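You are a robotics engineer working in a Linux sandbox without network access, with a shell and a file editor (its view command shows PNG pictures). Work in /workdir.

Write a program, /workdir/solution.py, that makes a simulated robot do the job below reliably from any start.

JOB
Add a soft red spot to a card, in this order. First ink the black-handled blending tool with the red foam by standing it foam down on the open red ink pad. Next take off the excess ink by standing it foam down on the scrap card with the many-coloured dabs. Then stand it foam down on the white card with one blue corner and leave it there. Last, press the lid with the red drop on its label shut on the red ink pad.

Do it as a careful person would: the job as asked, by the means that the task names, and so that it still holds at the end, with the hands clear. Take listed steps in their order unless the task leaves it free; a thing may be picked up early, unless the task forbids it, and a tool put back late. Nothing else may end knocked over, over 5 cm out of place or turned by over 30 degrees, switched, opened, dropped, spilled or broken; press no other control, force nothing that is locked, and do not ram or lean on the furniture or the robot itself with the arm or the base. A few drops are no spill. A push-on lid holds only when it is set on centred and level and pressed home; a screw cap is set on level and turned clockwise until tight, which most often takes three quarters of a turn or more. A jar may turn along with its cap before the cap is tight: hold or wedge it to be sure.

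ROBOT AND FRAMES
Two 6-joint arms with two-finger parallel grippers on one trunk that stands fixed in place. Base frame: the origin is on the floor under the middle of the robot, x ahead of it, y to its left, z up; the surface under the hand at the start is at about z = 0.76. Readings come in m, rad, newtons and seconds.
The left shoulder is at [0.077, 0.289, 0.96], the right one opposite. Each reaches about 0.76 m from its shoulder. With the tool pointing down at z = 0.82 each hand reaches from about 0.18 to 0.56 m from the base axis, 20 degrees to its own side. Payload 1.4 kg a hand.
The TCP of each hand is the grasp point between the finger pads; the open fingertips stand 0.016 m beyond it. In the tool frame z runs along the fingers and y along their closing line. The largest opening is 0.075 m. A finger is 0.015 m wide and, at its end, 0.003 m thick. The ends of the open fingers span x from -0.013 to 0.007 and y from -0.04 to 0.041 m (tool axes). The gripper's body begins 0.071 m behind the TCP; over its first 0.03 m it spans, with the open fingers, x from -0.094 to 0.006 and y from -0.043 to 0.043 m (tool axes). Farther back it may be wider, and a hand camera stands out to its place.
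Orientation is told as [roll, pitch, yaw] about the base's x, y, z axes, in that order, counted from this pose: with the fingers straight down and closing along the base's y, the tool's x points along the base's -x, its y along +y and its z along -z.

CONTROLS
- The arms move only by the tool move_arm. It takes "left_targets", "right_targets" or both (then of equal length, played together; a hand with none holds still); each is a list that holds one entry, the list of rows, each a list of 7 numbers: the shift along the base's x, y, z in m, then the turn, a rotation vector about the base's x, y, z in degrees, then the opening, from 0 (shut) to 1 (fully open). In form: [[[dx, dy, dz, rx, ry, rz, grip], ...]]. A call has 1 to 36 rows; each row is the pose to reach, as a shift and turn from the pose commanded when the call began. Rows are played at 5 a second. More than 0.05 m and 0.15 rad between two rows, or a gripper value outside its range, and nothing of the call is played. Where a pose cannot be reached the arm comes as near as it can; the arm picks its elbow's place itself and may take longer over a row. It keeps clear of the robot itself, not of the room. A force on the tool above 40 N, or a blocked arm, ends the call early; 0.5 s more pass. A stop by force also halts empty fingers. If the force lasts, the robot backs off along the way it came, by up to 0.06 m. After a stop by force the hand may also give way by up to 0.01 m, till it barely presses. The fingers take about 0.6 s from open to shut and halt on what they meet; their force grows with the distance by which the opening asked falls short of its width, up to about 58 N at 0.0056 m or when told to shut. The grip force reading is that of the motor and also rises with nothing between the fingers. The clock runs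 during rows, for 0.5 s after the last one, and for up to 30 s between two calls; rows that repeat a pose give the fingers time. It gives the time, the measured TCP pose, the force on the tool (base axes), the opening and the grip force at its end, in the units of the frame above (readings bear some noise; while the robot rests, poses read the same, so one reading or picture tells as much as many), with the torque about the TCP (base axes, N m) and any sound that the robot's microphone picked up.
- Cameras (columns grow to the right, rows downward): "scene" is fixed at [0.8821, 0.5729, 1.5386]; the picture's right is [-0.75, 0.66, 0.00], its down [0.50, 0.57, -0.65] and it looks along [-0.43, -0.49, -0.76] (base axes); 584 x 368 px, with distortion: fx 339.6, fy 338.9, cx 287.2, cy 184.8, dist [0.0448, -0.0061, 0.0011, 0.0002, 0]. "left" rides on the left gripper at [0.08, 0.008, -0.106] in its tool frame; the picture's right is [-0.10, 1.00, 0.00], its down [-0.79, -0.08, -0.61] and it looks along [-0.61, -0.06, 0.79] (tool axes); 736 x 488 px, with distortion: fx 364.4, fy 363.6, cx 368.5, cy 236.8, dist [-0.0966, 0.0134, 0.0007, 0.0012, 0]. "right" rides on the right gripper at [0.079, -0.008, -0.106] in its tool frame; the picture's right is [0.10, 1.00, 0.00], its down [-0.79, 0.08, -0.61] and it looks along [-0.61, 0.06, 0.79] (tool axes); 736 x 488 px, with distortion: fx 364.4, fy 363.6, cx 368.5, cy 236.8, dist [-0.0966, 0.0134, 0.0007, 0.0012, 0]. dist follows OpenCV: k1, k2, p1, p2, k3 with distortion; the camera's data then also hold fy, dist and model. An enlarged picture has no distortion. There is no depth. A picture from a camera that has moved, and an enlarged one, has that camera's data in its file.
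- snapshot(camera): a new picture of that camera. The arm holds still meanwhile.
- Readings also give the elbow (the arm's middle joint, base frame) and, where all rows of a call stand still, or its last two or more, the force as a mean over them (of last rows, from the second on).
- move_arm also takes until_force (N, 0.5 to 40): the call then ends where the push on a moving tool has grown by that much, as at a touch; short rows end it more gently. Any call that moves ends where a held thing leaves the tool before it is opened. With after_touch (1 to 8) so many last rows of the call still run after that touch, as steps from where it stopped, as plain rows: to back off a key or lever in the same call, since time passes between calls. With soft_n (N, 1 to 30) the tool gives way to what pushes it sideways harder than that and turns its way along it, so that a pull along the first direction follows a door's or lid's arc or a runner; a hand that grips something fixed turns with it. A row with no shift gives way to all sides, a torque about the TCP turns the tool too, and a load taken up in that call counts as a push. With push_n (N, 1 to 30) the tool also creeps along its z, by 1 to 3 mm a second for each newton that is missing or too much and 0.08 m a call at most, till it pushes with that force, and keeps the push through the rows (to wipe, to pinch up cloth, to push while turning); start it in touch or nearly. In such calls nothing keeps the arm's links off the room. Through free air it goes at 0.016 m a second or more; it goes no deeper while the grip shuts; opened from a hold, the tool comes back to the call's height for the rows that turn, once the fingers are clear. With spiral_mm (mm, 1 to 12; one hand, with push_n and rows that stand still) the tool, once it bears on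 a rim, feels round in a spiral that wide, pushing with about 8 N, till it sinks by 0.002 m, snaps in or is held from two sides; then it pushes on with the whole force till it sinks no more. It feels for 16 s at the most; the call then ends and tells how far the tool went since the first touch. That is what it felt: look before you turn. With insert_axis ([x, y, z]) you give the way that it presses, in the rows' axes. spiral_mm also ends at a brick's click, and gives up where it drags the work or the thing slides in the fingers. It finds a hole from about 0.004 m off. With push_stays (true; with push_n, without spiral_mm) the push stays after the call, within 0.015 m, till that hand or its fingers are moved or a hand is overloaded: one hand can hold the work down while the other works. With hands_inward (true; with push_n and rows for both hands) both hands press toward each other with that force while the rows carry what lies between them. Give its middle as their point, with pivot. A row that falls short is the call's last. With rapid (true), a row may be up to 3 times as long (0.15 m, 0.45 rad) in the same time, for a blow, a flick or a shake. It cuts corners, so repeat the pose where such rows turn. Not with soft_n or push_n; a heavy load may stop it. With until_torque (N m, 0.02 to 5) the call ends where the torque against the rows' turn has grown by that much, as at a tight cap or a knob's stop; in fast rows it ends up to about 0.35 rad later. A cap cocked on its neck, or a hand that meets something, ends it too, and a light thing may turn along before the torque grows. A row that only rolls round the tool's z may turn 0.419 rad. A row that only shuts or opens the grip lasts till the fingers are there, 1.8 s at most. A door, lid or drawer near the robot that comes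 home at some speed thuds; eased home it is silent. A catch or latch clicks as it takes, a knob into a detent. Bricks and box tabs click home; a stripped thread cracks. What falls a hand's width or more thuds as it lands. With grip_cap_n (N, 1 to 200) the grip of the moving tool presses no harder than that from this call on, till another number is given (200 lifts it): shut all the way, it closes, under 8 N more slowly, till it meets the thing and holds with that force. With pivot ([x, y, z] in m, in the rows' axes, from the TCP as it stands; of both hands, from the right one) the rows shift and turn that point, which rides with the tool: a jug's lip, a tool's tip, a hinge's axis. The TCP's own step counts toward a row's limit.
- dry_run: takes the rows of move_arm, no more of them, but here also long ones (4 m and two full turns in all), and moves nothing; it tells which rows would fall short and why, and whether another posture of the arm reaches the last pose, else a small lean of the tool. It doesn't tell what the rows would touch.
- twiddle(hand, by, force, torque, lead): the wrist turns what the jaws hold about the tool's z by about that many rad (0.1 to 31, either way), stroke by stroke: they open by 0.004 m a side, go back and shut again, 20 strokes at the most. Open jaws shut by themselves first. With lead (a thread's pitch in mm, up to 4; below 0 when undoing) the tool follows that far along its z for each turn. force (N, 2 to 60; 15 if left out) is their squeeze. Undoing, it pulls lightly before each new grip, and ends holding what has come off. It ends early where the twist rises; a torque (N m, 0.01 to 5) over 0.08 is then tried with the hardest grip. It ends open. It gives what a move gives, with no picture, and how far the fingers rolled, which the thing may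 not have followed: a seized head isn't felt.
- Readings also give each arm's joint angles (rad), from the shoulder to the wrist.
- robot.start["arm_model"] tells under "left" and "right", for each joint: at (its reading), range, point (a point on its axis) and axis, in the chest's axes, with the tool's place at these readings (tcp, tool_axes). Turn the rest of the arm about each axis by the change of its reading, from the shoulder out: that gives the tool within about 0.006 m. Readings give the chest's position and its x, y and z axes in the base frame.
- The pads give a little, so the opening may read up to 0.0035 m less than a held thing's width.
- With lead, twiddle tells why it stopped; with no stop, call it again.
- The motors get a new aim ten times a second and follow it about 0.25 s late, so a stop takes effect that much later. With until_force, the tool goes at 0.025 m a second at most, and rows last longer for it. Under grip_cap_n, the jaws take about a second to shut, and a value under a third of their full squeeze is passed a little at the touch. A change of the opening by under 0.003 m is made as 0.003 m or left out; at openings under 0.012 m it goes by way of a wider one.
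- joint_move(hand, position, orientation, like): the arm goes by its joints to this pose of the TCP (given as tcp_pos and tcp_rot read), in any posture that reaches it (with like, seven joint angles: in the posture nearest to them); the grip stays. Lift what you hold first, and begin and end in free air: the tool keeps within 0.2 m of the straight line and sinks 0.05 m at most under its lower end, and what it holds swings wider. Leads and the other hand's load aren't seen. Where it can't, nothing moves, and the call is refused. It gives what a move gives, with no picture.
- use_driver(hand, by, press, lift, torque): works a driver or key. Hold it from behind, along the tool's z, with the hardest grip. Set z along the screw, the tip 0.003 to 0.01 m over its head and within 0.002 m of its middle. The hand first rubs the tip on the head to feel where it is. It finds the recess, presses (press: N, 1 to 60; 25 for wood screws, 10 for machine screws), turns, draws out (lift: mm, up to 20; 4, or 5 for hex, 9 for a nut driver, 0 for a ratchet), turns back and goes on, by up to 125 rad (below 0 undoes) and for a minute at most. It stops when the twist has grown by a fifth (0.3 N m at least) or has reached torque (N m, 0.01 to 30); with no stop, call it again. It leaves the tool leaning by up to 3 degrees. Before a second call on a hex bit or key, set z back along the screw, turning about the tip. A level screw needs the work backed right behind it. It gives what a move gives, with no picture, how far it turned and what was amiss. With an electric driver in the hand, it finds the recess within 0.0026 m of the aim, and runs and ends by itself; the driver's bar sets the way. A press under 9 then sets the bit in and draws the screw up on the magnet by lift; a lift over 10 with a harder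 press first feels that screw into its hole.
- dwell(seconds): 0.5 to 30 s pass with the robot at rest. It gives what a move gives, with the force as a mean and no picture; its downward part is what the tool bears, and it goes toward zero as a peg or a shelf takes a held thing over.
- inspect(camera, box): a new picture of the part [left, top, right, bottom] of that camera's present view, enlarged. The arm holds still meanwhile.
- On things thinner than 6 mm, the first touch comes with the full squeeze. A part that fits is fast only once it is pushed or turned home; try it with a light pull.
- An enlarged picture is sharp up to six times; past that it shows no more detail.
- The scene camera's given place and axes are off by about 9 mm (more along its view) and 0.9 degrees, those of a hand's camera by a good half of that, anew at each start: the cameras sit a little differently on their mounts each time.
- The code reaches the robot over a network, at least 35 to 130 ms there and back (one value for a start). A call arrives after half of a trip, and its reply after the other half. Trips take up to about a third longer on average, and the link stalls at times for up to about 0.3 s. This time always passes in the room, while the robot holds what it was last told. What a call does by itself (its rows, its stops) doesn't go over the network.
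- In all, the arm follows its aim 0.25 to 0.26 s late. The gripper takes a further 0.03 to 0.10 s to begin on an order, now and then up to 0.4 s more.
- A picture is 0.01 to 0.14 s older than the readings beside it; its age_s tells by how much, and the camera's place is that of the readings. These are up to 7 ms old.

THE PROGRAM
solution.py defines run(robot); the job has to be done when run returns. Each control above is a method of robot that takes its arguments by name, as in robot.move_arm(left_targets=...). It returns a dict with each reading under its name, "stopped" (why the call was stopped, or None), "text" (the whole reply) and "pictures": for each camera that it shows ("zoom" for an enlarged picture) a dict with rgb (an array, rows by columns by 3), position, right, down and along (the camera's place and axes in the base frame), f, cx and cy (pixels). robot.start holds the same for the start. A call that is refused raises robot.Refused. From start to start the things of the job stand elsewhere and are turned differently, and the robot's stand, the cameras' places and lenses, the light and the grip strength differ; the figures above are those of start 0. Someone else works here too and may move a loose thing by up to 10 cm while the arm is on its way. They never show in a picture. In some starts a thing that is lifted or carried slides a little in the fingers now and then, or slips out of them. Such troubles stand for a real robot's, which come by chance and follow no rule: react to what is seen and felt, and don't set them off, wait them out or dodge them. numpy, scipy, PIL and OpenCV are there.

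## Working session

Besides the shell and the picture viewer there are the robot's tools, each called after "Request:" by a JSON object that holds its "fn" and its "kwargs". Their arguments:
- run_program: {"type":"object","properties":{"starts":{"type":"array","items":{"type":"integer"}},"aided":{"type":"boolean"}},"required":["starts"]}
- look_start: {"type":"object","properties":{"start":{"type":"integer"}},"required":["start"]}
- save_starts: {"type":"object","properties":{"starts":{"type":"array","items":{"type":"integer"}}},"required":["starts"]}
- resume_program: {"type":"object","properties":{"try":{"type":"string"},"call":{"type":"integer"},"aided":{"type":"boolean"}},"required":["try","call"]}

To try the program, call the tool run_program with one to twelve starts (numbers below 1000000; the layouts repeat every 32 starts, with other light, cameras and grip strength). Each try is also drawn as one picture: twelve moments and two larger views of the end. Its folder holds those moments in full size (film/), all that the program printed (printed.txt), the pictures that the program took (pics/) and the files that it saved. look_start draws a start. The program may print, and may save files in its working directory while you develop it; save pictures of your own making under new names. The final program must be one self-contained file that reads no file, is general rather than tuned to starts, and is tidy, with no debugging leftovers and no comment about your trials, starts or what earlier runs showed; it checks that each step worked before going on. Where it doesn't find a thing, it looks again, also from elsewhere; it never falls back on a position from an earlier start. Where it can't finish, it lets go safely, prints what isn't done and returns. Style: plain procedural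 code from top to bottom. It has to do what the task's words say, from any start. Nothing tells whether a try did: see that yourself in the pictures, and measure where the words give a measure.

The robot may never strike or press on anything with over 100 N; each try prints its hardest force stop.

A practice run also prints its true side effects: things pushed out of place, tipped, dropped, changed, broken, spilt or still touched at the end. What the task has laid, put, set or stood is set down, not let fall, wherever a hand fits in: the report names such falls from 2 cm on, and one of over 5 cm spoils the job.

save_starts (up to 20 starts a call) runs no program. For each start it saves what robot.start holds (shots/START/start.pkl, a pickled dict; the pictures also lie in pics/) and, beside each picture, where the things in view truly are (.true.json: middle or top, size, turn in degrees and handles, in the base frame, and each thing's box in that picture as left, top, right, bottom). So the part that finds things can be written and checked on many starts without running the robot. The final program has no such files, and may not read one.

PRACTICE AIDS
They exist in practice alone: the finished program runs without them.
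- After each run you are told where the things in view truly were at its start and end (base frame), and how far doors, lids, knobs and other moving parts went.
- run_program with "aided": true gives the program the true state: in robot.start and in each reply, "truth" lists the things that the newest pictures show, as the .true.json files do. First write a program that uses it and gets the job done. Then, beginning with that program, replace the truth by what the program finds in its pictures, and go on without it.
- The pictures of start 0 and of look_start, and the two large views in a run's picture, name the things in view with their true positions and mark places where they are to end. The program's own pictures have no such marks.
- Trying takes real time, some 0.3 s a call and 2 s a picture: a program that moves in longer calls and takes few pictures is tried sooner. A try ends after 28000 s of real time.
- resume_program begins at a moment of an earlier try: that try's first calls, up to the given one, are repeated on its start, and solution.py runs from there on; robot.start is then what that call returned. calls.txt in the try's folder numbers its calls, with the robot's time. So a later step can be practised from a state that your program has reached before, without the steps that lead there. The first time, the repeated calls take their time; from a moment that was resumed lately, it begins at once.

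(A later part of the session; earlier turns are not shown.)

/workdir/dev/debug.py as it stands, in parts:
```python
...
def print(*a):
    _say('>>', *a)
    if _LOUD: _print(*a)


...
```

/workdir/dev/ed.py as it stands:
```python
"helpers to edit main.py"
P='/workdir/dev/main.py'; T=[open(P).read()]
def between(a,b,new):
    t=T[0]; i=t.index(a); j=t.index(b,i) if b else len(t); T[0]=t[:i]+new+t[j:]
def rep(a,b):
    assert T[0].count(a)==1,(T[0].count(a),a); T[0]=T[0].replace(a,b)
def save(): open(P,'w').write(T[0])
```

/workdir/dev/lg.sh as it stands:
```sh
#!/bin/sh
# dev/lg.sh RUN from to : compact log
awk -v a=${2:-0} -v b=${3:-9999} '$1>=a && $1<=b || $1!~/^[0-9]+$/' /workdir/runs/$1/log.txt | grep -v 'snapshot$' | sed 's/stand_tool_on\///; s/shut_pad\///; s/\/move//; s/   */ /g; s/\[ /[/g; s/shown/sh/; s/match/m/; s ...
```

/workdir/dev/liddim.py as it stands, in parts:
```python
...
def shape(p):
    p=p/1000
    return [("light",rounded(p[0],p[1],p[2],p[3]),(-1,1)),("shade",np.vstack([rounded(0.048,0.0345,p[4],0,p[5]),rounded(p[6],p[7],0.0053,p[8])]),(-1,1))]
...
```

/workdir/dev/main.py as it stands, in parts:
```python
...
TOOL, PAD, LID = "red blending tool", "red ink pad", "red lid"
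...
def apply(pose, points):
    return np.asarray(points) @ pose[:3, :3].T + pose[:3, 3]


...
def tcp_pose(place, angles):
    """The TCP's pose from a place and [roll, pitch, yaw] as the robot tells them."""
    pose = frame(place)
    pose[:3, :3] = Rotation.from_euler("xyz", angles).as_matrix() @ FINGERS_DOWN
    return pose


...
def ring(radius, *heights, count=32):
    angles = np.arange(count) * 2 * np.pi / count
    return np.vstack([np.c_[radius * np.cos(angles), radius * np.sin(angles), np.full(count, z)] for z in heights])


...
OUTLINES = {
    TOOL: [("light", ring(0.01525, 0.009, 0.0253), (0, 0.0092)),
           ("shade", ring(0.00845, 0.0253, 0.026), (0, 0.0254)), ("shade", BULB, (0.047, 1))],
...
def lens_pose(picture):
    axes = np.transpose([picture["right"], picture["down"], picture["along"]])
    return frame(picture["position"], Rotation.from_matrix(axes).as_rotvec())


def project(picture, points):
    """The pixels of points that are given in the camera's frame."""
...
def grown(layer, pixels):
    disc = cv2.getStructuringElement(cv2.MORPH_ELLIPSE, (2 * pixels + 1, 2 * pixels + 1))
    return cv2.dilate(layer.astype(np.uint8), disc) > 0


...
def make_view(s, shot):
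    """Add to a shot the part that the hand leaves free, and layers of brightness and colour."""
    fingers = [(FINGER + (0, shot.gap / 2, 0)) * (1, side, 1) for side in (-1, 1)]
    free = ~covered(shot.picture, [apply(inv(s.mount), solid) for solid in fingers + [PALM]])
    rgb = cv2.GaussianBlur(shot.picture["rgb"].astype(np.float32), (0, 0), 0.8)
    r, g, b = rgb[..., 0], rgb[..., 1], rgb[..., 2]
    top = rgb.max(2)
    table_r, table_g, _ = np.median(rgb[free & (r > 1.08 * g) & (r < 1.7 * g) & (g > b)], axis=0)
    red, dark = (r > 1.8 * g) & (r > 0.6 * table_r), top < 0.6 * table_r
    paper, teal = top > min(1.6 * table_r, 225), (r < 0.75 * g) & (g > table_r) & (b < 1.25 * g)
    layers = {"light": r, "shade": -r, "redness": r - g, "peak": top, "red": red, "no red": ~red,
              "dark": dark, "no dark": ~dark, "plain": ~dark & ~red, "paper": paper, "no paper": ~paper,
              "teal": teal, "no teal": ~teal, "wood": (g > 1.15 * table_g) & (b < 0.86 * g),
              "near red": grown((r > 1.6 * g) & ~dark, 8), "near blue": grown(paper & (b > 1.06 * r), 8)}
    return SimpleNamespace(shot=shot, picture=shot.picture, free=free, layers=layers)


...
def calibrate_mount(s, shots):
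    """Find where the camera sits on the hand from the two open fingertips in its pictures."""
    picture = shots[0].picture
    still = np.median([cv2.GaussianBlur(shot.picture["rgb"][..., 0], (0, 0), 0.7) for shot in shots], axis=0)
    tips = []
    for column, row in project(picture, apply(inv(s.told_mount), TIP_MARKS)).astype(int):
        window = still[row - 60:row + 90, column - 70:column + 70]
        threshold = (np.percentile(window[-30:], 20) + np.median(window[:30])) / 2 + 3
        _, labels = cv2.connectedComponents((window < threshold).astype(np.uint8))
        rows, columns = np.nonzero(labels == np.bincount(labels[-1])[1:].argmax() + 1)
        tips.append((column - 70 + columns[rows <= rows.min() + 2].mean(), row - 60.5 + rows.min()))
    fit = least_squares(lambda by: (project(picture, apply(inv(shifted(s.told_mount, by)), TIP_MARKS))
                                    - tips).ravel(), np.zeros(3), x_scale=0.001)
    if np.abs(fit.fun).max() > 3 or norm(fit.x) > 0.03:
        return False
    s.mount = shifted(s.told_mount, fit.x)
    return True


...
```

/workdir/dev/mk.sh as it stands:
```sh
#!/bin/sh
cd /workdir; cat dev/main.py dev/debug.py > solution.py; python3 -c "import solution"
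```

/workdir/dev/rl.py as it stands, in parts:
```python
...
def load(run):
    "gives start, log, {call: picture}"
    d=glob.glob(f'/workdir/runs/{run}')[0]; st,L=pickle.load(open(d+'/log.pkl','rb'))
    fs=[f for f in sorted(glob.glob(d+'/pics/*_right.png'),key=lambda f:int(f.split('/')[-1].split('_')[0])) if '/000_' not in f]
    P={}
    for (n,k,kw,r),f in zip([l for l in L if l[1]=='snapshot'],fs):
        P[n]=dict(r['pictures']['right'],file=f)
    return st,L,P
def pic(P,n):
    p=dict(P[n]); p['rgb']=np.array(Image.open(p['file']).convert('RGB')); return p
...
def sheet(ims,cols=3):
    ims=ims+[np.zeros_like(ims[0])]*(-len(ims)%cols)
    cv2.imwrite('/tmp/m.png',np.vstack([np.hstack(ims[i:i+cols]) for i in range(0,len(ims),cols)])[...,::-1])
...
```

```bash
cd /workdir && sh dev/lg.sh 015_start12 10 46 | grep -v 'no fit \(scrap\|white\)'; echo; sh dev/lg.sh 015_start15 10 24; ls runs/015_start15/pics | head -30; cat dev/why.py dev/show.py
```

```text
 17 transfer/pick/set_grip t14 tip [328.5 -118.9 237.2] d [0 0 0] F [-4. -2. -3.] gap 52.0 0N 
 18 transfer/pick/hover/travel t16 tip [296.9 -362.9 114.7] d [-37.4 -242.9 -121.1] F [0. 0. 2.] gap 52.0 0N 
 19 no fit tool [291. -364.6 0. ]
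 19 tool [289. -365.4 0.7] yaw 6.2 tilt 2.8 sh 1.00 m 0.78 | true [277. -368. 42.] y37.0 t0
 20 transfer/pick/lower t18 tip [287.3 -365.5 86.8] d [-5.3 -4. -25. ] F [-3. 2. -0.] gap 52.0 0N 
 21 transfer/pick/lower t19 tip [294. -367.7 65.4] d [2. -0. -25.] F [0. 1. 2.] gap 52.0 0N 
 22 transfer/pick/lower t21 tip [289.4 -365.2 40.8] d [-4.6 2.1 -25. ] F [0. 1. 1.] gap 52.0 0N 
 23 no fit tool [289. -365.4 0. ]
 23 tool [288.1 -364.1 -0.1] yaw -0.9 tilt 2.5 sh 1.00 m 0.76 | true [277. -368. 42.] y37.0 t0
 24 transfer/pick/lower t22 tip [289.2 -364.7 33.8] d [-1. 1.4 -8. ] F [0. -1. 2.] gap 52.0 0N 
 25 transfer/pick/lower t23 tip [288.6 -364. 25.3] d [-0.8 0.5 -8. ] F [-1. 0. 1.] gap 52.0 0N 
 26 transfer/pick/lower t24 tip [290.3 -364. 17.9] d [-0.3 -0.2 -8. ] F [-0. -0. 1.] gap 52.0 0N 
 27 transfer/pick/lower t25 tip [289.2 -364.2 11.6] d [-2. -0.1 -8. ] F [2. 0. 5.] gap 52.0 0N 
 28 transfer/pick/lower t26 tip [289.1 -364.4 11.4] d [-0.7 0. -4.7] F [0. 1. 9.] gap 52.0 0N 
 29 transfer/pick/lower t27 tip [289. -364.3 11.1] d [-0.6 0.2 -4.5] F [-1. 0. 13.] gap 52.0 0N 
 29 >> Trying again: the hand is blocked.
 30 transfer/put_back/let_go/rise t29 tip [277.2 -360.1 96.8] d [0. 0. 104.9] F [0. -0. -2.] gap 52.0 0N 
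 31 transfer/put_back/let_go/rise t30 tip [279. -361.1 118. ] d [0. 0. 19.2] F [-1. 0. -1.] gap 52.0 0N 
 32 tool [285.1 -363.4 -0. ] yaw 8.6 tilt 2.9 sh 1.00 m 0.78 | true [277. -368. 42.] y37.0 t0
 32 pad [298.5 -198. -3. ] yaw -178.5 tilt 0.3 sh 1.00 m 0.98 | true [289. -203. 8.] y1.0 t0
 38 transfer/pick/set_grip t32 tip [278.1 -360.9 118.9] d [0 0 0] F [0. 1. -2.] gap 52.0 0N 
 39 transfer/pick/hover/travel t34 tip [287.5 -363.6 118. ] d [4.5 -1.4 -2.9] F [3. 0. 1.] gap 52.0 0N 
 40 transfer/pick/hover/settle t34 tip [282.9 -363.5 107.2] d [-3.1 0.7 -10.2] F [3. -0. 0.] gap 52.0 0N 
 41 tool [286.7 -363.6 1.8] yaw 3.0 tilt 2.8 sh 1.00 m 0.79 | true [277. -368. 42.] y37.0 t0
 42 transfer/pick/lower t36 tip [288.5 -364.3 87.7] d [4.5 -0. -25. ] F [0. -0. 2.] gap 52.0 0N 
 43 transfer/pick/lower t38 tip [288.2 -364.7 61.1] d [-1.3 0.5 -25. ] F [-1. 0. 2.] gap 52.0 0N 
 44 transfer/pick/lower t39 tip [287.7 -363.4 38.6] d [-1.1 1. -22.3] F [-1. 0. 2.] gap 52.0 0N 
 45 no fit tool [286.7 -363.6 0. ]
 45 no fit tool [289. -362.5 0. ]
 45 no fit tool [324. -397.5 0. ]
 45 >> Trying again: the tool has moved.
 46 transfer/put_back/let_go/rise t41 tip [282.6 -361.5 107.5] d [0. 0. 77.6] F [-0. -1. -2.] gap 52.0 0N 

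 15 transfer/pick/set_grip t12 tip [330.8 -131.1 221.6] d [0 0 0] F [-3. -3. -1.] gap 52.0 0N 
 16 transfer/pick/hover/travel t14 tip [270.2 -305.9 114.8] d [-55.6 -184.6 -105.6] F [4. 1. 1.] gap 52.0 0N 
 17 transfer/pick/hover/settle t15 tip [279.7 -314.8 107.8] d [5.7 -10.1 -7.6] F [1. 1. 2.] gap 52.0 0N 
 18 tool [268.8 -314.9 3.6] yaw 6.1 tilt 2.6 sh 1.00 m 0.79 | true [276. -316. 42.] y-107.0 t0
 19 transfer/pick/lower t17 tip [268.7 -316.5 84.2] d [-8.8 -0.4 -25. ] F [0. 2. 1.] gap 52.0 0N 
 20 transfer/pick/lower t18 tip [268.5 -314.8 59.4] d [0.4 1.5 -25. ] F [-3. 0. 0.] gap 52.0 0N 
 21 transfer/pick/lower t19 tip [268.1 -314.7 42.2] d [0.5 -0.1 -18.8] F [1. 1. 1.] gap 52.0 0N 
 22 no fit tool [268.8 -314.9 0. ]
 22 no fit tool [268. -313.5 0. ]
 22 no fit tool [324. -166.5 0. ]
 22 >> Trying again: the tool has moved.
 23 transfer/put_back/let_go/rise t21 tip [266.4 -315.1 110.5] d [0. 0. 73.6] F [-0. 0. -4.] gap 52.0 0N 
 24 tool [268.4 -314.7 3.2] yaw 16.8 tilt 2.6 sh 1.00 m 0.81 | true [276. -316. 42.] y-107.0 t0
 24 pad [267.4 -214.1 0.3] yaw 178.3 tilt 0.7 sh 1.00 m 1.00 | true [271. -216. 8.] y-1.0 t0
000_left.json
000_left.png
000_right.json
000_right.png
000_scene.json
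000_scene.png
003_right.json
003_right.png
006_right.json
006_right.png
008_right.json
008_right.png
010_right.json
010_right.png
020_right.json
020_right.png
025_right.json
025_right.png
027_right.json
027_right.png
036_right.json
036_right.png
041_right.json
041_right.png
043_right.json
043_right.png
052_right.json
052_right.png
056_right.json
056_right.png
import sys; sys.path.insert(0,'/workdir/dev')
from rl import *
import inspect
src=inspect.getsource(M.fit_outline).replace("    if match < 0.75 or","    DBG.append((posed(change), match, len(points)/whole, points, edges, sharp, offsets(change), [len(p[0]) for p in parts]))\n    if match < 0.75 or")
M.DBG=[]; exec(src,M.__dict__)
run,key=sys.argv[1:3]; name=dict(t=TOOL,p=PAD,l=LID,s=SCRAP,c=CARD)[key]
st,L,P=load(run); ims=[]
for n in map(int,sys.argv[3:]):
    fs=[(nm,f) for m,k,nm,f in L if m==n and k=='fit']
    for nm,f in fs:
        if nm!=name: continue
        v=view_of(P,n,f); s=SimpleNamespace()
        M.camera=lambda s,shot: f['camera']
        solids=[apply(g['pose'],b) for o,g in fs if o!=name and o in BODIES and g['pose'] is not None for b in BODIES[o]]
        if not solids and name not in BODIES:
            prev=[g for m,k,o,g in L if k=='fit' and m<=n and o==TOOL and g['pose'] is not None][-1]
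            solids=[apply(inv(f['camera'])@prev['camera']@prev['pose'],b) for b in BODIES[TOOL]]
        M.DBG.clear(); M.fit_outline(s,v,name,f['camera']@f['guess'],v.free&~covered(v.picture,solids),f['doubt'])
        if not M.DBG: print(n,'few sharp'); continue
        pose,match,shown,pts,edges,sharp,off,cnt=M.DBG[0]; W=f['camera']@pose
        print(n,(W[:3,3]-(0,0,.76))*1000,'yaw %.1f tilt %.1f match %.2f shown %.2f'%(np.degrees(yaw_of(W)),tilt_of(W),match,shown),[(c,round(float(a.mean()),2),round(float((np.abs(b)<1).mean()),2)) for c,a,b in zip(cnt,np.split(sharp,np.cumsum(cnt)[:-1]),np.split(off,np.cumsum(cnt)[:-1])) if c])
        u=project(v.picture,apply(pose,pts)); c=(u.min(0)+u.max(0))/2; h=(u.max(0)-u.min(0)).max()*0.6; z=500/(2*h)
        im=cv2.warpAffine((255*(v.picture['rgb']/255.)**.7).astype(np.uint8),np.array([[z,0,-z*(c[0]-h)],[0,z,-z*(c[1]-h)]]),(500,500),flags=cv2.INTER_CUBIC)
        for a,e,sh,o in zip(u,edges,sharp,off):
            cv2.circle(im,tuple(np.round((a-c+h)*z).astype(int).tolist()),2,(0,255,0) if sh and abs(o)<1 else (255,255,0) if sh else (0,200,255),-1)
        cv2.putText(im,str(n),(4,16),0,0.5,(255,255,0)); ims.append(im)
sheet(ims[:6],3)
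"show.py run:call ... raw pictures"
import sys; sys.path.insert(0,'/workdir/dev')
from rl import *
ims=[];C={}
for a in sys.argv[1:]:
    r,n,*b=a.split(':'); C.setdefault(r,load(r)); st,L,P=C[r]
    ims.append(draw(L,P,int(n),fits=False,gamma=1,box=tuple(map(int,b[0].split(','))) if b else None))
sheet(ims,3 if len(ims)>4 else 2)
```

```bash
cd /workdir && export OMP_NUM_THREADS=1; python3 dev/why.py 015_start12 t 19 23 45 | cut -c1-200; cp /tmp/m.png /tmp/m1.png; python3 dev/show.py 015_start12:19 015_start12:23 015_start12:45 015_start15:22
```

```text
19 [ 290.  -366.4    0.6] yaw 13.1 tilt 2.0 match 0.62 shown 1.00 [(25, 1.0, 0.28), (16, 1.0, 0.25), (41, 1.0, 0.98)]
19 [ 289.  -365.4    0.7] yaw 6.2 tilt 2.8 match 0.78 shown 1.00 [(25, 1.0, 0.88), (15, 1.0, 0.07), (41, 1.0, 0.98)]
23 [ 288.1 -364.1   -0.1] yaw 10.9 tilt 2.6 match 0.74 shown 1.00 [(32, 1.0, 1.0), (20, 0.95, 0.05), (65, 1.0, 0.83)]
23 [ 288.1 -364.1   -0.1] yaw -0.9 tilt 2.5 match 0.76 shown 1.00 [(32, 1.0, 1.0), (19, 0.95, 0.0), (64, 1.0, 0.86)]
45 [ 287.9 -363.2    0.9] yaw 3.0 tilt 3.0 match 0.72 shown 1.00 [(34, 1.0, 1.0), (19, 0.53, 0.05), (67, 1.0, 0.79)]
45 [ 287.9 -363.2    0.9] yaw 1.5 tilt 3.1 match 0.72 shown 1.00 [(32, 1.0, 1.0), (19, 0.53, 0.05), (67, 1.0, 0.79)]
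45 [ 312.5 -397.2    5.3] yaw -5.4 tilt 1.4 match 0.14 shown 0.52 [(20, 0.05, 0.3), (12, 0.25, 0.25), (27, 0.89, 0.33)]
```

View /tmp/m1.png

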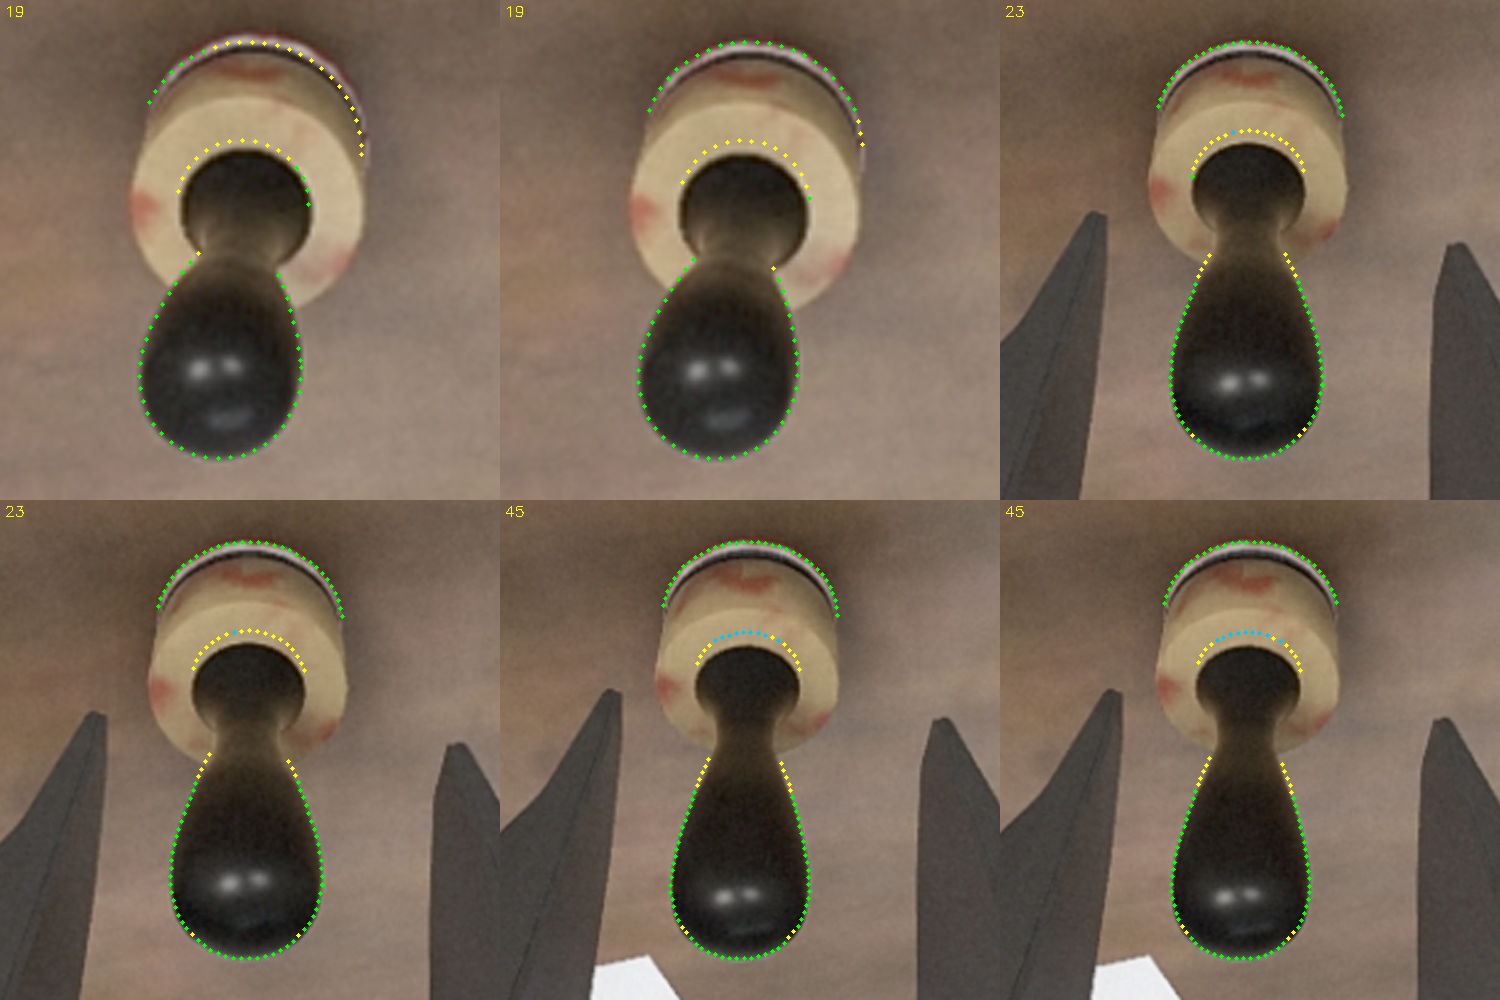

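View /tmp/m.png

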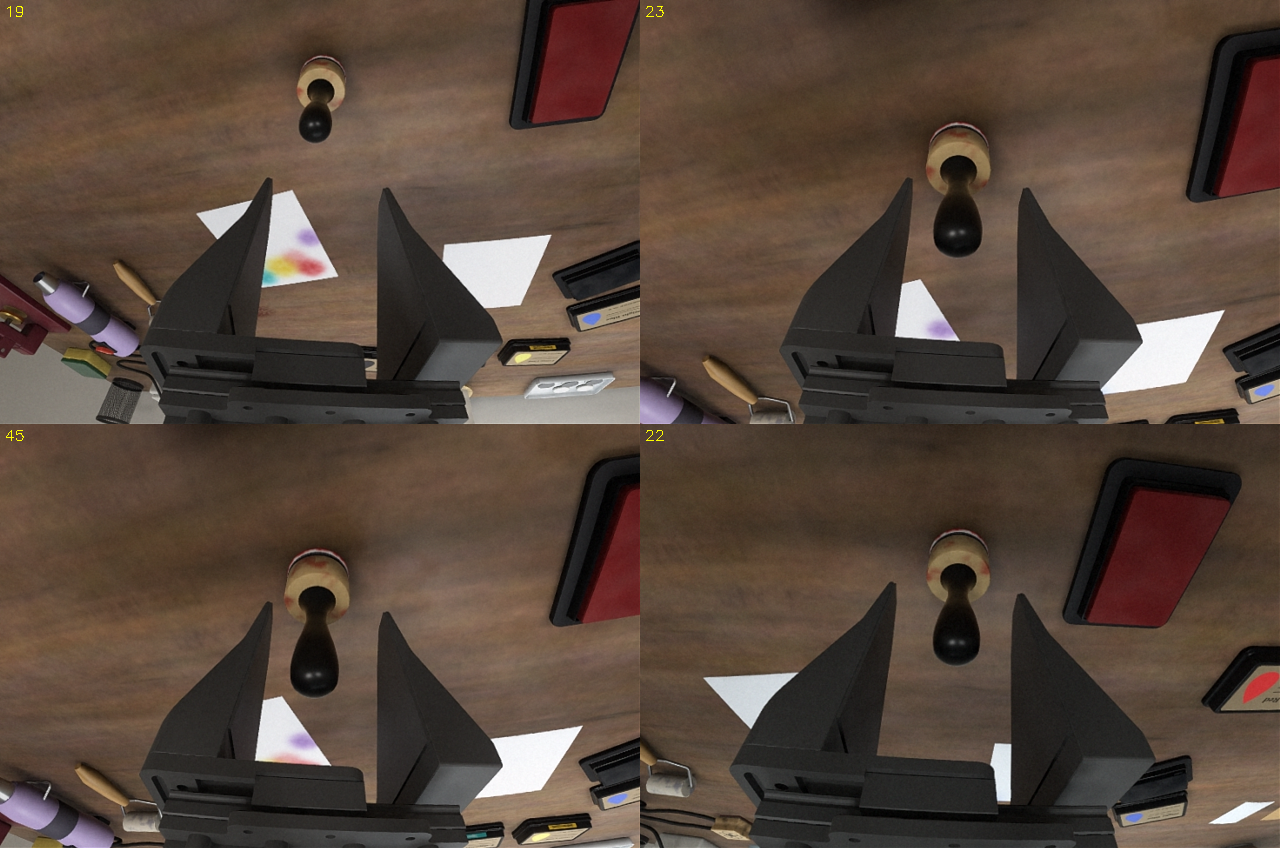

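```bash
cd /workdir && cat dev/rl.py; python3 - <<'E'
import cv2,numpy as np
im=cv2.imread('runs/015_start12/pics/'+sorted(f for f in __import__('os').listdir('runs/015_start12/pics') if f.endswith('right.png'))[6])[...,::-1]
print(im[135:165,366].tolist())
E
```

```text
import sys,glob,pickle; sys.path.insert(0,'/workdir/dev')
import main as M; from main import *
from PIL import Image
np.set_printoptions(precision=1,suppress=True,linewidth=200)
def load(run):
    "gives start, log, {call: picture}"
    d=glob.glob(f'/workdir/runs/{run}')[0]; st,L=pickle.load(open(d+'/log.pkl','rb'))
    fs=[f for f in sorted(glob.glob(d+'/pics/*_right.png'),key=lambda f:int(f.split('/')[-1].split('_')[0])) if '/000_' not in f]
    P={}
    for (n,k,kw,r),f in zip([l for l in L if l[1]=='snapshot'],fs):
        P[n]=dict(r['pictures']['right'],file=f)
    return st,L,P
def pic(P,n):
    p=dict(P[n]); p['rgb']=np.array(Image.open(p['file']).convert('RGB')); return p
def view_of(P,n,f):
    shot=SimpleNamespace(picture=pic(P,n),gap=f['gap'])
    return make_view(SimpleNamespace(mount=f['mount']),shot)
def sheet(ims,cols=3):
    ims=ims+[np.zeros_like(ims[0])]*(-len(ims)%cols)
    cv2.imwrite('/tmp/m.png',np.vstack([np.hstack(ims[i:i+cols]) for i in range(0,len(ims),cols)])[...,::-1])
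def draw(L,P,n,size=(640,424),gamma=0.7,box=None,fits=True):
    p=pic(P,n); im=(255*(p['rgb']/255.)**gamma).astype(np.uint8)
    x0,y0,x1,y1=box or (0,0,736,488); z=size[0]/(x1-x0)
    im=cv2.warpAffine(im,np.array([[z,0,-z*x0],[0,z,-z*y0]]),size,flags=cv2.INTER_CUBIC)
    for m,k,name,f in L:
        if m==n and k=='fit' and fits:
            v=view_of(P,n,f); pose=f['pose'] if f['pose'] is not None else f['guess']
            for layer,pts,rt in OUTLINES[name]:
                _,u,_=outline(p,pose,pts,rt)
                for a,ok in zip(u,pixel_values(v.free,u)):
                    if np.abs(a).max()<3000: cv2.circle(im,tuple(np.round((a-(x0,y0))*z).astype(int).tolist()),1,((0,255,0) if f['pose'] is not None else (255,0,255)) if ok else (90,90,255),-1)
    cv2.putText(im,str(n),(4,16),0,0.5,(255,255,0)); return im
if __name__=='__main__':
    st,L,P=load(sys.argv[1]); a=sys.argv[2:]
    box=None; fits=True
    if a[0]=='raw': fits=False; a=a[1:]
    if ',' in a[0]: box=tuple(map(int,a[0].split(','))); a=a[1:]
    sheet([draw(L,P,int(n),box=box,fits=fits) for n in a],3 if len(a)>4 else 2)
[[54, 40, 26], [50, 36, 24], [47, 31, 20], [50, 29, 19], [56, 24, 17], [81, 38, 34], [118, 75, 71], [152, 121, 118], [131, 115, 112], [45, 40, 36], [33, 28, 25], [43, 33, 27], [66, 52, 41], [76, 60, 43], [82, 64, 44], [83, 62, 42], [87, 64, 43], [90, 60, 40], [90, 52, 34], [90, 45, 29], [94, 46, 29], [98, 53, 32], [104, 65, 40], [119, 84, 56], [124, 94, 61], [130, 103, 68], [127, 102, 64], [134, 107, 70], [151, 125, 86], [160, 132, 92]]
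```

```bash
cd /workdir && sed -i 's/((0,15),(15,22),(22,30),(30,90))/((0,22),(22,27),(27,33),(33,90))/' dev/tl.py && python3 - <<'E'
import pickle,numpy as np
meta,res=pickle.load(open('/tmp/tl.pkl','rb'))
ang=np.array([m[2] for m in meta]); np.set_printoptions(precision=2,suppress=True)
for lo,hi in ((0,22),(22,27),(27,33),(33,90)):
    sel=(ang>=lo)&(ang<hi); print('angle',lo,hi,sel.sum())
    for key in res:
        a=np.array(res[key])[sel]
        if len(a): print('  %-6s'%key,'mean',np.nanmean(a[:,:5],0),'p5 match %.2f'%np.percentile(a[:,0],5),'fail',(a[:,0]<.75).sum(),'dpos vs r',np.median(a[:,5:]-np.array(res['r'])[sel][:,5:],0))
E
```

```text
angle 0 22 35
  r      mean [0.82 0.7  0.65 0.96 1.3 ] p5 match 0.70 fail 5 dpos vs r [0. 0. 0.]
  g-b    mean [0.94 0.84 1.   0.98 0.53] p5 match 0.87 fail 0 dpos vs r [ 0.01  0.05 -0.25]
  r-b    mean [0.95 0.88 1.   0.98 0.33] p5 match 0.90 fail 0 dpos vs r [ 0.28  0.11 -0.14]
  rg-b   mean [0.97 0.93 1.   0.98 0.4 ] p5 match 0.91 fail 0 dpos vs r [ 0.22  0.12 -0.23]
  g-.8b  mean [0.92 0.77 1.   0.98 0.39] p5 match 0.85 fail 0 dpos vs r [ 0.09  0.07 -0.08]
angle 22 27 14
  r      mean [0.86 0.8  0.67 0.96 1.24] p5 match 0.72 fail 3 dpos vs r [0. 0. 0.]
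  g-b    mean [0.96 0.88 1.   0.99 0.55] p5 match 0.92 fail 0 dpos vs r [ 0.09  0.04 -0.13]
  r-b    mean [0.95 0.88 1.   0.99 0.46] p5 match 0.91 fail 0 dpos vs r [ 0.27 -0.04 -0.02]
  rg-b   mean [0.96 0.9  1.   0.99 0.49] p5 match 0.92 fail 0 dpos vs r [ 0.26  0.04 -0.07]
  g-.8b  mean [0.96 0.88 1.   0.99 0.45] p5 match 0.93 fail 0 dpos vs r [ 0.12  0.03 -0.05]
angle 27 33 60
  r      mean [0.88 0.93 0.72 0.9  1.35] p5 match 0.68 fail 15 dpos vs r [0. 0. 0.]
  g-b    mean [0.96 0.95 1.   0.95 0.62] p5 match 0.84 fail 2 dpos vs r [-0.1  -0.02  0.  ]
  r-b    mean [0.93 0.89 1.   0.94 0.63] p5 match 0.79 fail 2 dpos vs r [ 0.05 -0.01 -0.08]
  rg-b   mean [0.96 0.96 1.   0.95 0.64] p5 match 0.85 fail 2 dpos vs r [ 0.05 -0.02 -0.11]
  g-.8b  mean [0.94 0.95 0.96 0.94 0.74] p5 match 0.75 fail 3 dpos vs r [-0.01 -0.02 -0.01]
angle 33 90 129
  r      mean [0.94 0.95 0.93 0.94 1.3 ] p5 match 0.70 fail 10 dpos vs r [0. 0. 0.]
  g-b    mean [0.97 0.98 1.   0.96 0.99] p5 match 0.91 fail 0 dpos vs r [-0.23 -0.01  0.09]
  r-b    mean [0.97 0.97 1.   0.96 1.  ] p5 match 0.91 fail 0 dpos vs r [-0.16  0.    0.07]
  rg-b   mean [0.98 0.99 1.   0.96 1.  ] p5 match 0.91 fail 0 dpos vs r [-0.17 -0.    0.09]
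  g-.8b  mean [0.97 0.98 1.   0.96 1.03] p5 match 0.91 fail 1 dpos vs r [-0.04  0.    0.01]
```

```bash
cd /workdir && PYTHONPATH=dev python3 - <<'E'
from ed import *
rep('''    TOOL: [("light", ring(0.01525''','''    TOOL: [("yellowness", ring(0.01525''')
between('    layers = {"light"','    return SimpleNamespace(shot=shot, picture=shot.picture, free','''    layers = {"light": r, "shade": -r, "redness": r - g, "yellowness": r + g - 2 * b, "peak": top,
              "red": red, "no red": ~red, "dark": dark, "no dark": ~dark, "plain": ~dark & ~red,
              "paper": paper, "no paper": ~paper, "teal": teal, "no teal": ~teal,
              "wood": (g > 1.15 * table_g) & (b < 0.86 * g), "near red": grown((r > 1.6 * g) & ~dark, 8),
              "near blue": grown(paper & (b > 1.06 * r), 8)}
''')
save()
E
export OMP_NUM_THREADS=1; python3 - <<'E'
import sys; sys.path.insert(0,'dev')
from rl import *
import os
for d in sorted(glob.glob('runs/013_*')+glob.glob('runs/015_*')+glob.glob('runs/012_*')):
    st,L,P=load(os.path.basename(d))
    f=[f for n,k,nm,f in L if k=='fit'][0]
    n=min(P); rd=[r for m,k,kw,r in L if k=='move_arm' and m==n-1][0]
    told=inv(tcp_pose(rd['right_tcp_pos'],rd['right_tcp_rot']))@lens_pose(P[n])
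    print(d,(f['mount'][:3,3]-told[:3,3])*1000)
st,L,P=load('015_start12')
for n,k,kw,r in L:
    if k=='move_arm' and 24<=n<=29: print(n,r['right_joint angles'],r['right_tcp_pos'],r['right_tcp_rot'],r['right_ft_force'],r['right_ft_torque'],[l for l in r['text'].split('\n') if 'reach' in l or 'short' in l])
print(st['arm_model']['right']['range'])
f=[f for n,k,nm,f in L if k=='fit' and n==45][0]
p=pic(P,45); im=(255*(p['rgb']/255.)**.6).astype(np.uint8)
im=cv2.resize(im,None,fx=2,fy=2,interpolation=cv2.INTER_CUBIC)
for u in project(p,apply(inv(f['mount']),[(0.0048,-0.0273,0.016),(0.0048,0.0273,0.016)])): cv2.circle(im,tuple((2*u+.5).astype(int).tolist()),3,(0,255,0),-1)
cv2.imwrite('/tmp/m.png',im[200:800,400:1100,::-1])
E
```

```text
runs/012_start2 [ 2.8  2.2 -3.6]
runs/012_start4 [-1.7 -5.5  2.6]
runs/012_start5 [ 1.6  0.8 -1. ]
runs/012_start6 [0.4 3.8 0.3]
runs/013_start10 [-10.2   2.4   2.1]
runs/013_start11 [ 3.7  1.9 -3.9]
runs/013_start12 [-6.   2.5 14.3]
runs/013_start6 [0.4 3.8 0.3]
runs/013_start7 [ 1.7  0.2 -2.6]
runs/013_start9 [ 7.7 -5.  -2.2]
runs/015_start12 [-6.4  2.6 14.1]
runs/015_start15 [-9.1  2.8  5.6]
runs/015_start16 [-10.    0.6   0.3]
runs/015_start25 [-4.9  0.6  7.9]
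24 [-0.281, 0.346, 0.0, 2.222, 0.635, 1.571, 0.003] [0.2855, -0.3649, 0.7982] [0.0, 0.059, -0.284] [0.2, -0.6, 1.9] [-0.05, 0.05, 0.04] []
25 [-0.279, 0.374, 0.0, 2.229, 0.606, 1.571, 0.005] [0.2848, -0.3642, 0.7897] [0.0, 0.067, -0.285] [-1.4, 0.1, 1.3] [-0.05, 0.05, 0.01] []
26 [-0.279, 0.396, 0.0, 2.232, 0.576, 1.567, 0.0] [0.2863, -0.3642, 0.7823] [0.004, 0.063, -0.277] [-0.1, -0.1, 1.4] [-0.01, 0.03, 0.03] []
27 [-0.279, 0.405, 0.0, 2.251, 0.539, 1.569, 0.0] [0.2849, -0.3643, 0.7761] [0.002, 0.056, -0.279] [1.6, 0.3, 5.4] [-0.13, -0.08, -0.01] []
28 [-0.279, 0.407, 0.0, 2.251, 0.539, 1.569, 0.0] [0.2848, -0.3645, 0.7759] [0.002, 0.056, -0.281] [0.3, 0.6, 9.0] [-0.19, -0.02, -0.02] []
29 [-0.274, 0.408, 0.0, 2.251, 0.539, 1.578, 0.002] [0.2848, -0.3642, 0.7756] [-0.007, 0.058, -0.276] [-1.3, 0.1, 13.3] [0.22, -0.3, -0.06] []
[[-2.58309, 3.01942], [-1.53589, 2.05949], [0.0, 0.0], [0.03491, 3.05433], [-1.53589, 1.53589], [0.03491, 3.10669], [-2.05949, 2.05949]]
```

View /tmp/m.png

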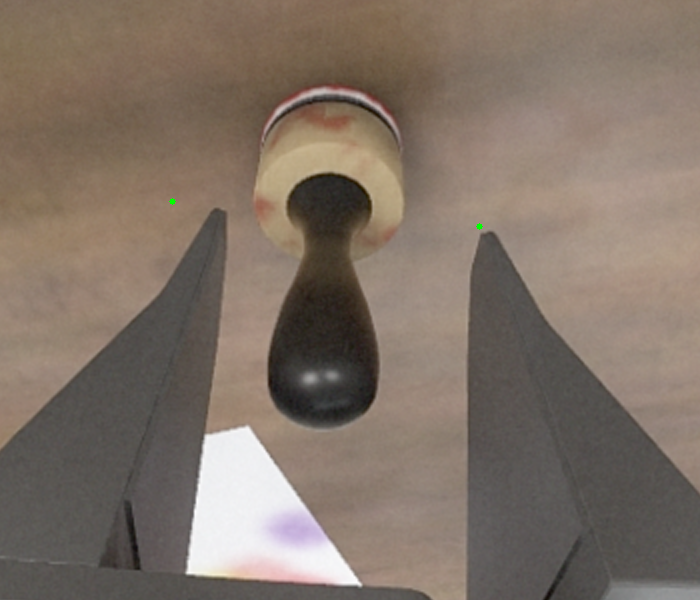

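```bash
cd /workdir && export OMP_NUM_THREADS=1; cat > dev/tips.py <<'E'
import sys; sys.path.insert(0,'/workdir/dev')
from rl import *
import os,inspect
src=inspect.getsource(M.calibrate_mount).replace("    if np.abs(fit.fun)","    DBG.append((still,tips,fit))\n    if np.abs(fit.fun)")
M.DBG=[]; exec(src,M.__dict__)
ims=[]
for d in sorted(sum((glob.glob('/workdir/runs/'+a) for a in sys.argv[1:]),[])):
    st,L,P=load(os.path.basename(d))
    n=min(P); rd=[r for m,k,kw,r in L if k=='move_arm' and m==n-1][0]
    told=inv(tcp_pose(rd['right_tcp_pos'],rd['right_tcp_rot']))@lens_pose(P[n])
    s=SimpleNamespace(told_mount=told); M.DBG.clear()
    ok=M.calibrate_mount(s,[SimpleNamespace(picture=pic(P,n)) for n in sorted(P)[:4]])
    still,tips,fit=M.DBG[0]; print(os.path.basename(d),ok,fit.x*1000,fit.fun)
    im=cv2.cvtColor(np.clip(still*2,0,255).astype(np.uint8),cv2.COLOR_GRAY2RGB) if still.ndim==2 else np.clip(still*2,0,255).astype(np.uint8)
    im=cv2.resize(im,None,fx=1.5,fy=1.5,interpolation=cv2.INTER_CUBIC)
    for u in tips: cv2.circle(im,tuple((1.5*np.array(u)+.25).astype(int).tolist()),2,(0,255,0),-1)
    im=im[220:440,330:830].copy(); cv2.putText(im,os.path.basename(d),(4,16),0,0.5,(255,255,0)); ims.append(im)
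sheet(ims[:15],3)
E
python3 dev/tips.py '015_*' '013_start[679]' 013_start10 013_start11
```

```text
013_start10 True [-10.    2.6   2.2] [ 0.1 -1.9 -0.2  1.9]
013_start11 True [ 3.6  1.7 -3.9] [-0.1  1.1  0.1 -1.1]
013_start6 True [0.5 3.9 0.3] [ 0.  -0.1 -0.   0.1]
013_start7 False [-12.3   6.2  13. ] [  0.9 -11.7  -1.1  12. ]
013_start9 True [ 7.7 -5.  -2.2] [-0.   0.2  0.  -0.2]
015_start12 True [-6.5  2.7 14. ] [-0.   0.4  0.  -0.4]
015_start15 True [-9.   2.9  5.6] [-0.   0.2  0.  -0.2]
015_start16 True [-9.8  0.7  0.4] [ 0.1 -0.8 -0.1  0.8]
015_start25 True [-4.7  0.6  7.9] [ 0.  -0.3 -0.   0.3]
```

View /tmp/m.png

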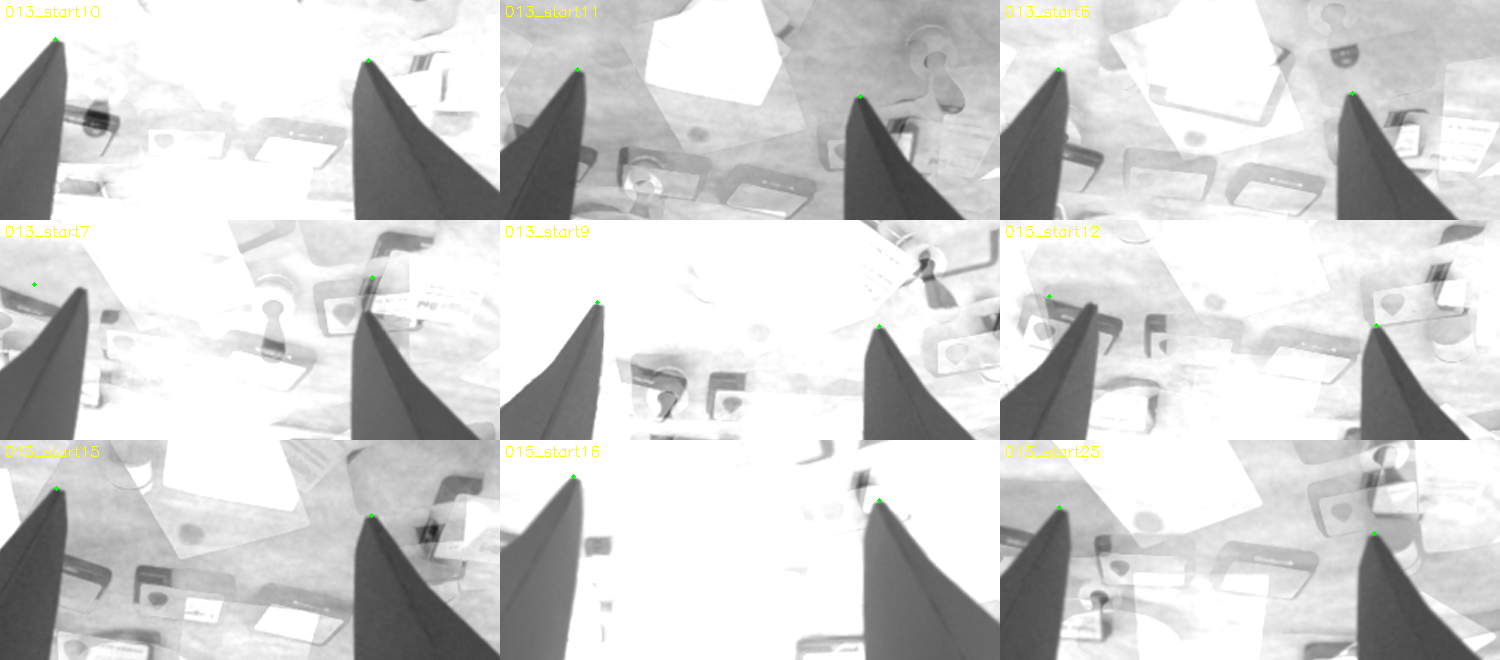

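```bash
cd /workdir && export OMP_NUM_THREADS=1; python3 dev/tips.py '01[0-5]_start*' > /tmp/old.txt 2>/dev/null; python3 dev/tips.py '010_*' '011_*' '012_*' '013_*' '015_*' > /tmp/old.txt;  PYTHONPATH=dev python3 - <<'E'
from ed import *
between('    still = np.median(','    tips = []','''    reds = np.array([shot.picture["rgb"][..., 0] for shot in shots], np.float32)
    table = np.median(reds[:, :picture["rgb"].shape[0] // 2])
    still = cv2.GaussianBlur(np.minimum(reds.max(0), table), (0, 0), 0.7)      # dark only on the hand
''')
rep("threshold = (np.percentile(window[-30:], 20) + np.median(window[:30])) / 2 + 3","threshold = 0.4 * np.percentile(window[-30:], 20) + 0.6 * table")
save()
E
python3 dev/tips.py '010_*' '011_*' '012_*' '013_*' '015_*' > /tmp/new.txt; paste /tmp/old.txt /tmp/new.txt | sed 's/   */ /g'; python3 dev/tips.py '013_*' '015_*' '012_start[245]' '011_start1' '010_start3'>/dev/null
```

```text
010_start1 True [ 5.8 -3.8 -2.2] [-0. 0.1 0. -0.1]	010_start1 True [ 5.7 -3.7 -1.8] [-0. 0.5 0. -0.6]
010_start2 True [ 2.7 2.4 -3.8] [-0. 0.6 0.1 -0.6]	010_start2 True [ 2.7 2.4 -3.8] [-0. 0.6 0.1 -0.6]
010_start3 True [-3. -1.5 -1.5] [-0. 0. 0. -0.]	010_start3 True [-3. -1.5 -1.5] [-0. 0. 0. -0.]
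010_start4 True [-1.8 -5.4 2.5] [ 0.1 -0.9 -0.1 0.9]	010_start4 True [-1.5 -5.4 2.4] [ 0.1 -1.4 -0.1 1.4]
011_start1 True [ 5.8 -3.8 -2.3] [-0. 0.1 0. -0.1]	011_start1 True [ 5.7 -3.8 -1.8] [-0. 0.6 0.1 -0.6]
011_start2 False [ 3.5 3.9 -10.9] [ 0.5 -6.6 -0.6 6.7]	011_start2 True [ 2.7 2.4 -3.8] [-0. 0.6 0.1 -0.6]
011_start4 True [-1.8 -5.5 2.8] [ 0.1 -0.8 -0.1 0.9]	011_start4 True [-1.4 -5.4 2.6] [ 0.1 -1.3 -0.1 1.4]
012_start2 False [ 3.1 3.7 -9.8] [ 0.4 -5.7 -0.5 5.8]	012_start2 True [ 2.6 2.4 -4.1] [-0. 0.6 0.1 -0.6]
012_start4 True [-1.7 -5.6 2.7] [ 0.1 -0.9 -0.1 0.9]	012_start4 True [-1.3 -5.5 2.5] [ 0.1 -1.3 -0.1 1.4]
012_start5 True [ 1.6 0.6 -1. ] [ 0. -0. -0. 0.]	012_start5 True [ 1.7 0.7 -1.1] [ 0. -0. -0. 0.]
012_start6 True [0.5 3.9 0.3] [ 0. -0.1 -0. 0.1]	012_start6 True [0.5 3.9 0.4] [ 0. -0.1 -0. 0.1]
013_start10 True [-10. 2.6 2.2] [ 0.1 -1.9 -0.2 1.9]	013_start10 True [-9.9 2.7 2. ] [ 0.1 -1.9 -0.2 1.9]
013_start11 True [ 3.6 1.7 -3.9] [-0.1 1.1 0.1 -1.1]	013_start11 True [ 3.6 1.7 -3.9] [-0.1 1.1 0.1 -1.1]
013_start12 True [-5.9 2.6 14.3] [-0. 0.4 0. -0.4]	013_start12 True [ 4.2 -3.5 -0.2] [-0. 0. 0. -0.]
013_start6 True [0.5 3.9 0.3] [ 0. -0.1 -0. 0.1]	013_start6 True [0.5 3.9 0.4] [ 0. -0.1 -0. 0.1]
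013_start7 False [-12.3 6.2 13. ] [ 0.9 -11.7 -1.1 12. ]	013_start7 True [ 1.7 0.1 -2.2] [-0. 0.1 0. -0.1]
013_start9 True [ 7.7 -5. -2.2] [-0. 0.2 0. -0.2]	013_start9 True [ 7.7 -4.9 -1.8] [ 0. -0.3 -0. 0.3]
015_start12 True [-6.5 2.7 14. ] [-0. 0.4 0. -0.4]	015_start12 True [ 3.5 -3.4 -0.4] [ 0. -0. -0. 0.]
015_start15 True [-9. 2.9 5.6] [-0. 0.2 0. -0.2]	015_start15 True [-9.2 2.8 5.9] [-0. 0.2 0. -0.2]
015_start16 True [-9.8 0.7 0.4] [ 0.1 -0.8 -0.1 0.8]	015_start16 True [-9.7 0.8 0.6] [ 0. -0.3 -0. 0.3]
015_start25 True [-4.7 0.6 7.9] [ 0. -0.3 -0. 0.3]	015_start25 True [-4.5 0.6 8.2] [ 0. -0.3 -0. 0.3]
```

View /tmp/m.png

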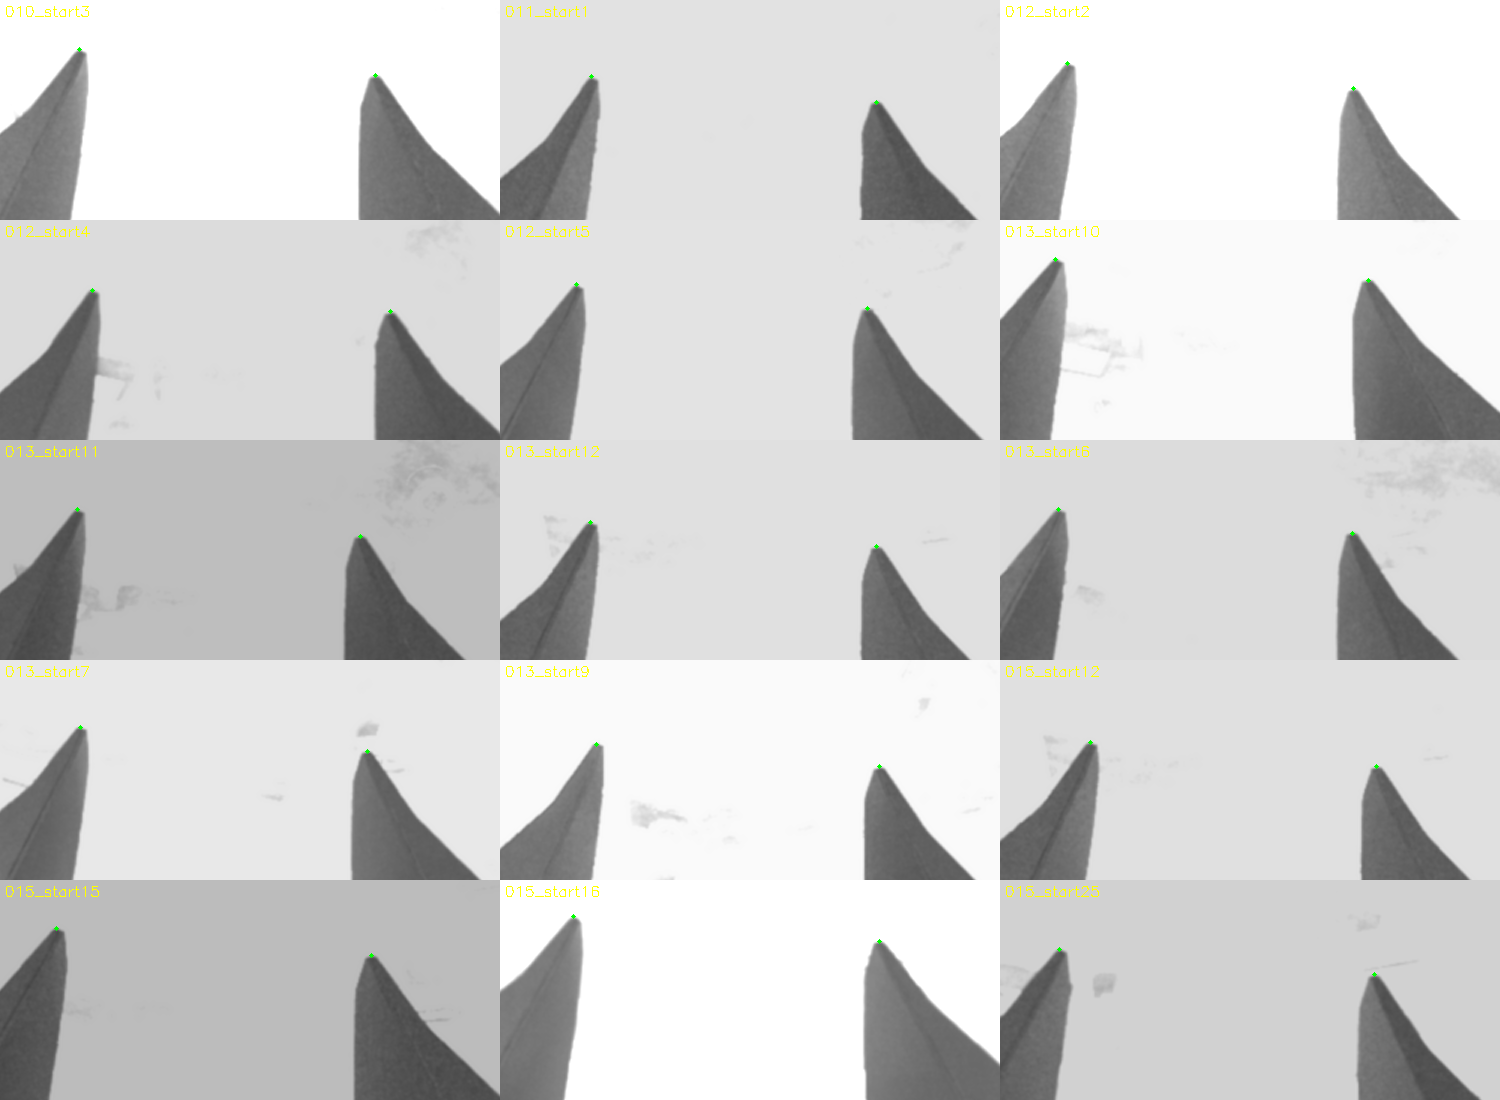

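```bash
cd /workdir && sed -i 's/if np.abs(fit.fun).max() > 3 or/if np.abs(fit.fun).max() > 5 or/' dev/main.py && sh dev/mk.sh
```

```text
(no output)
```

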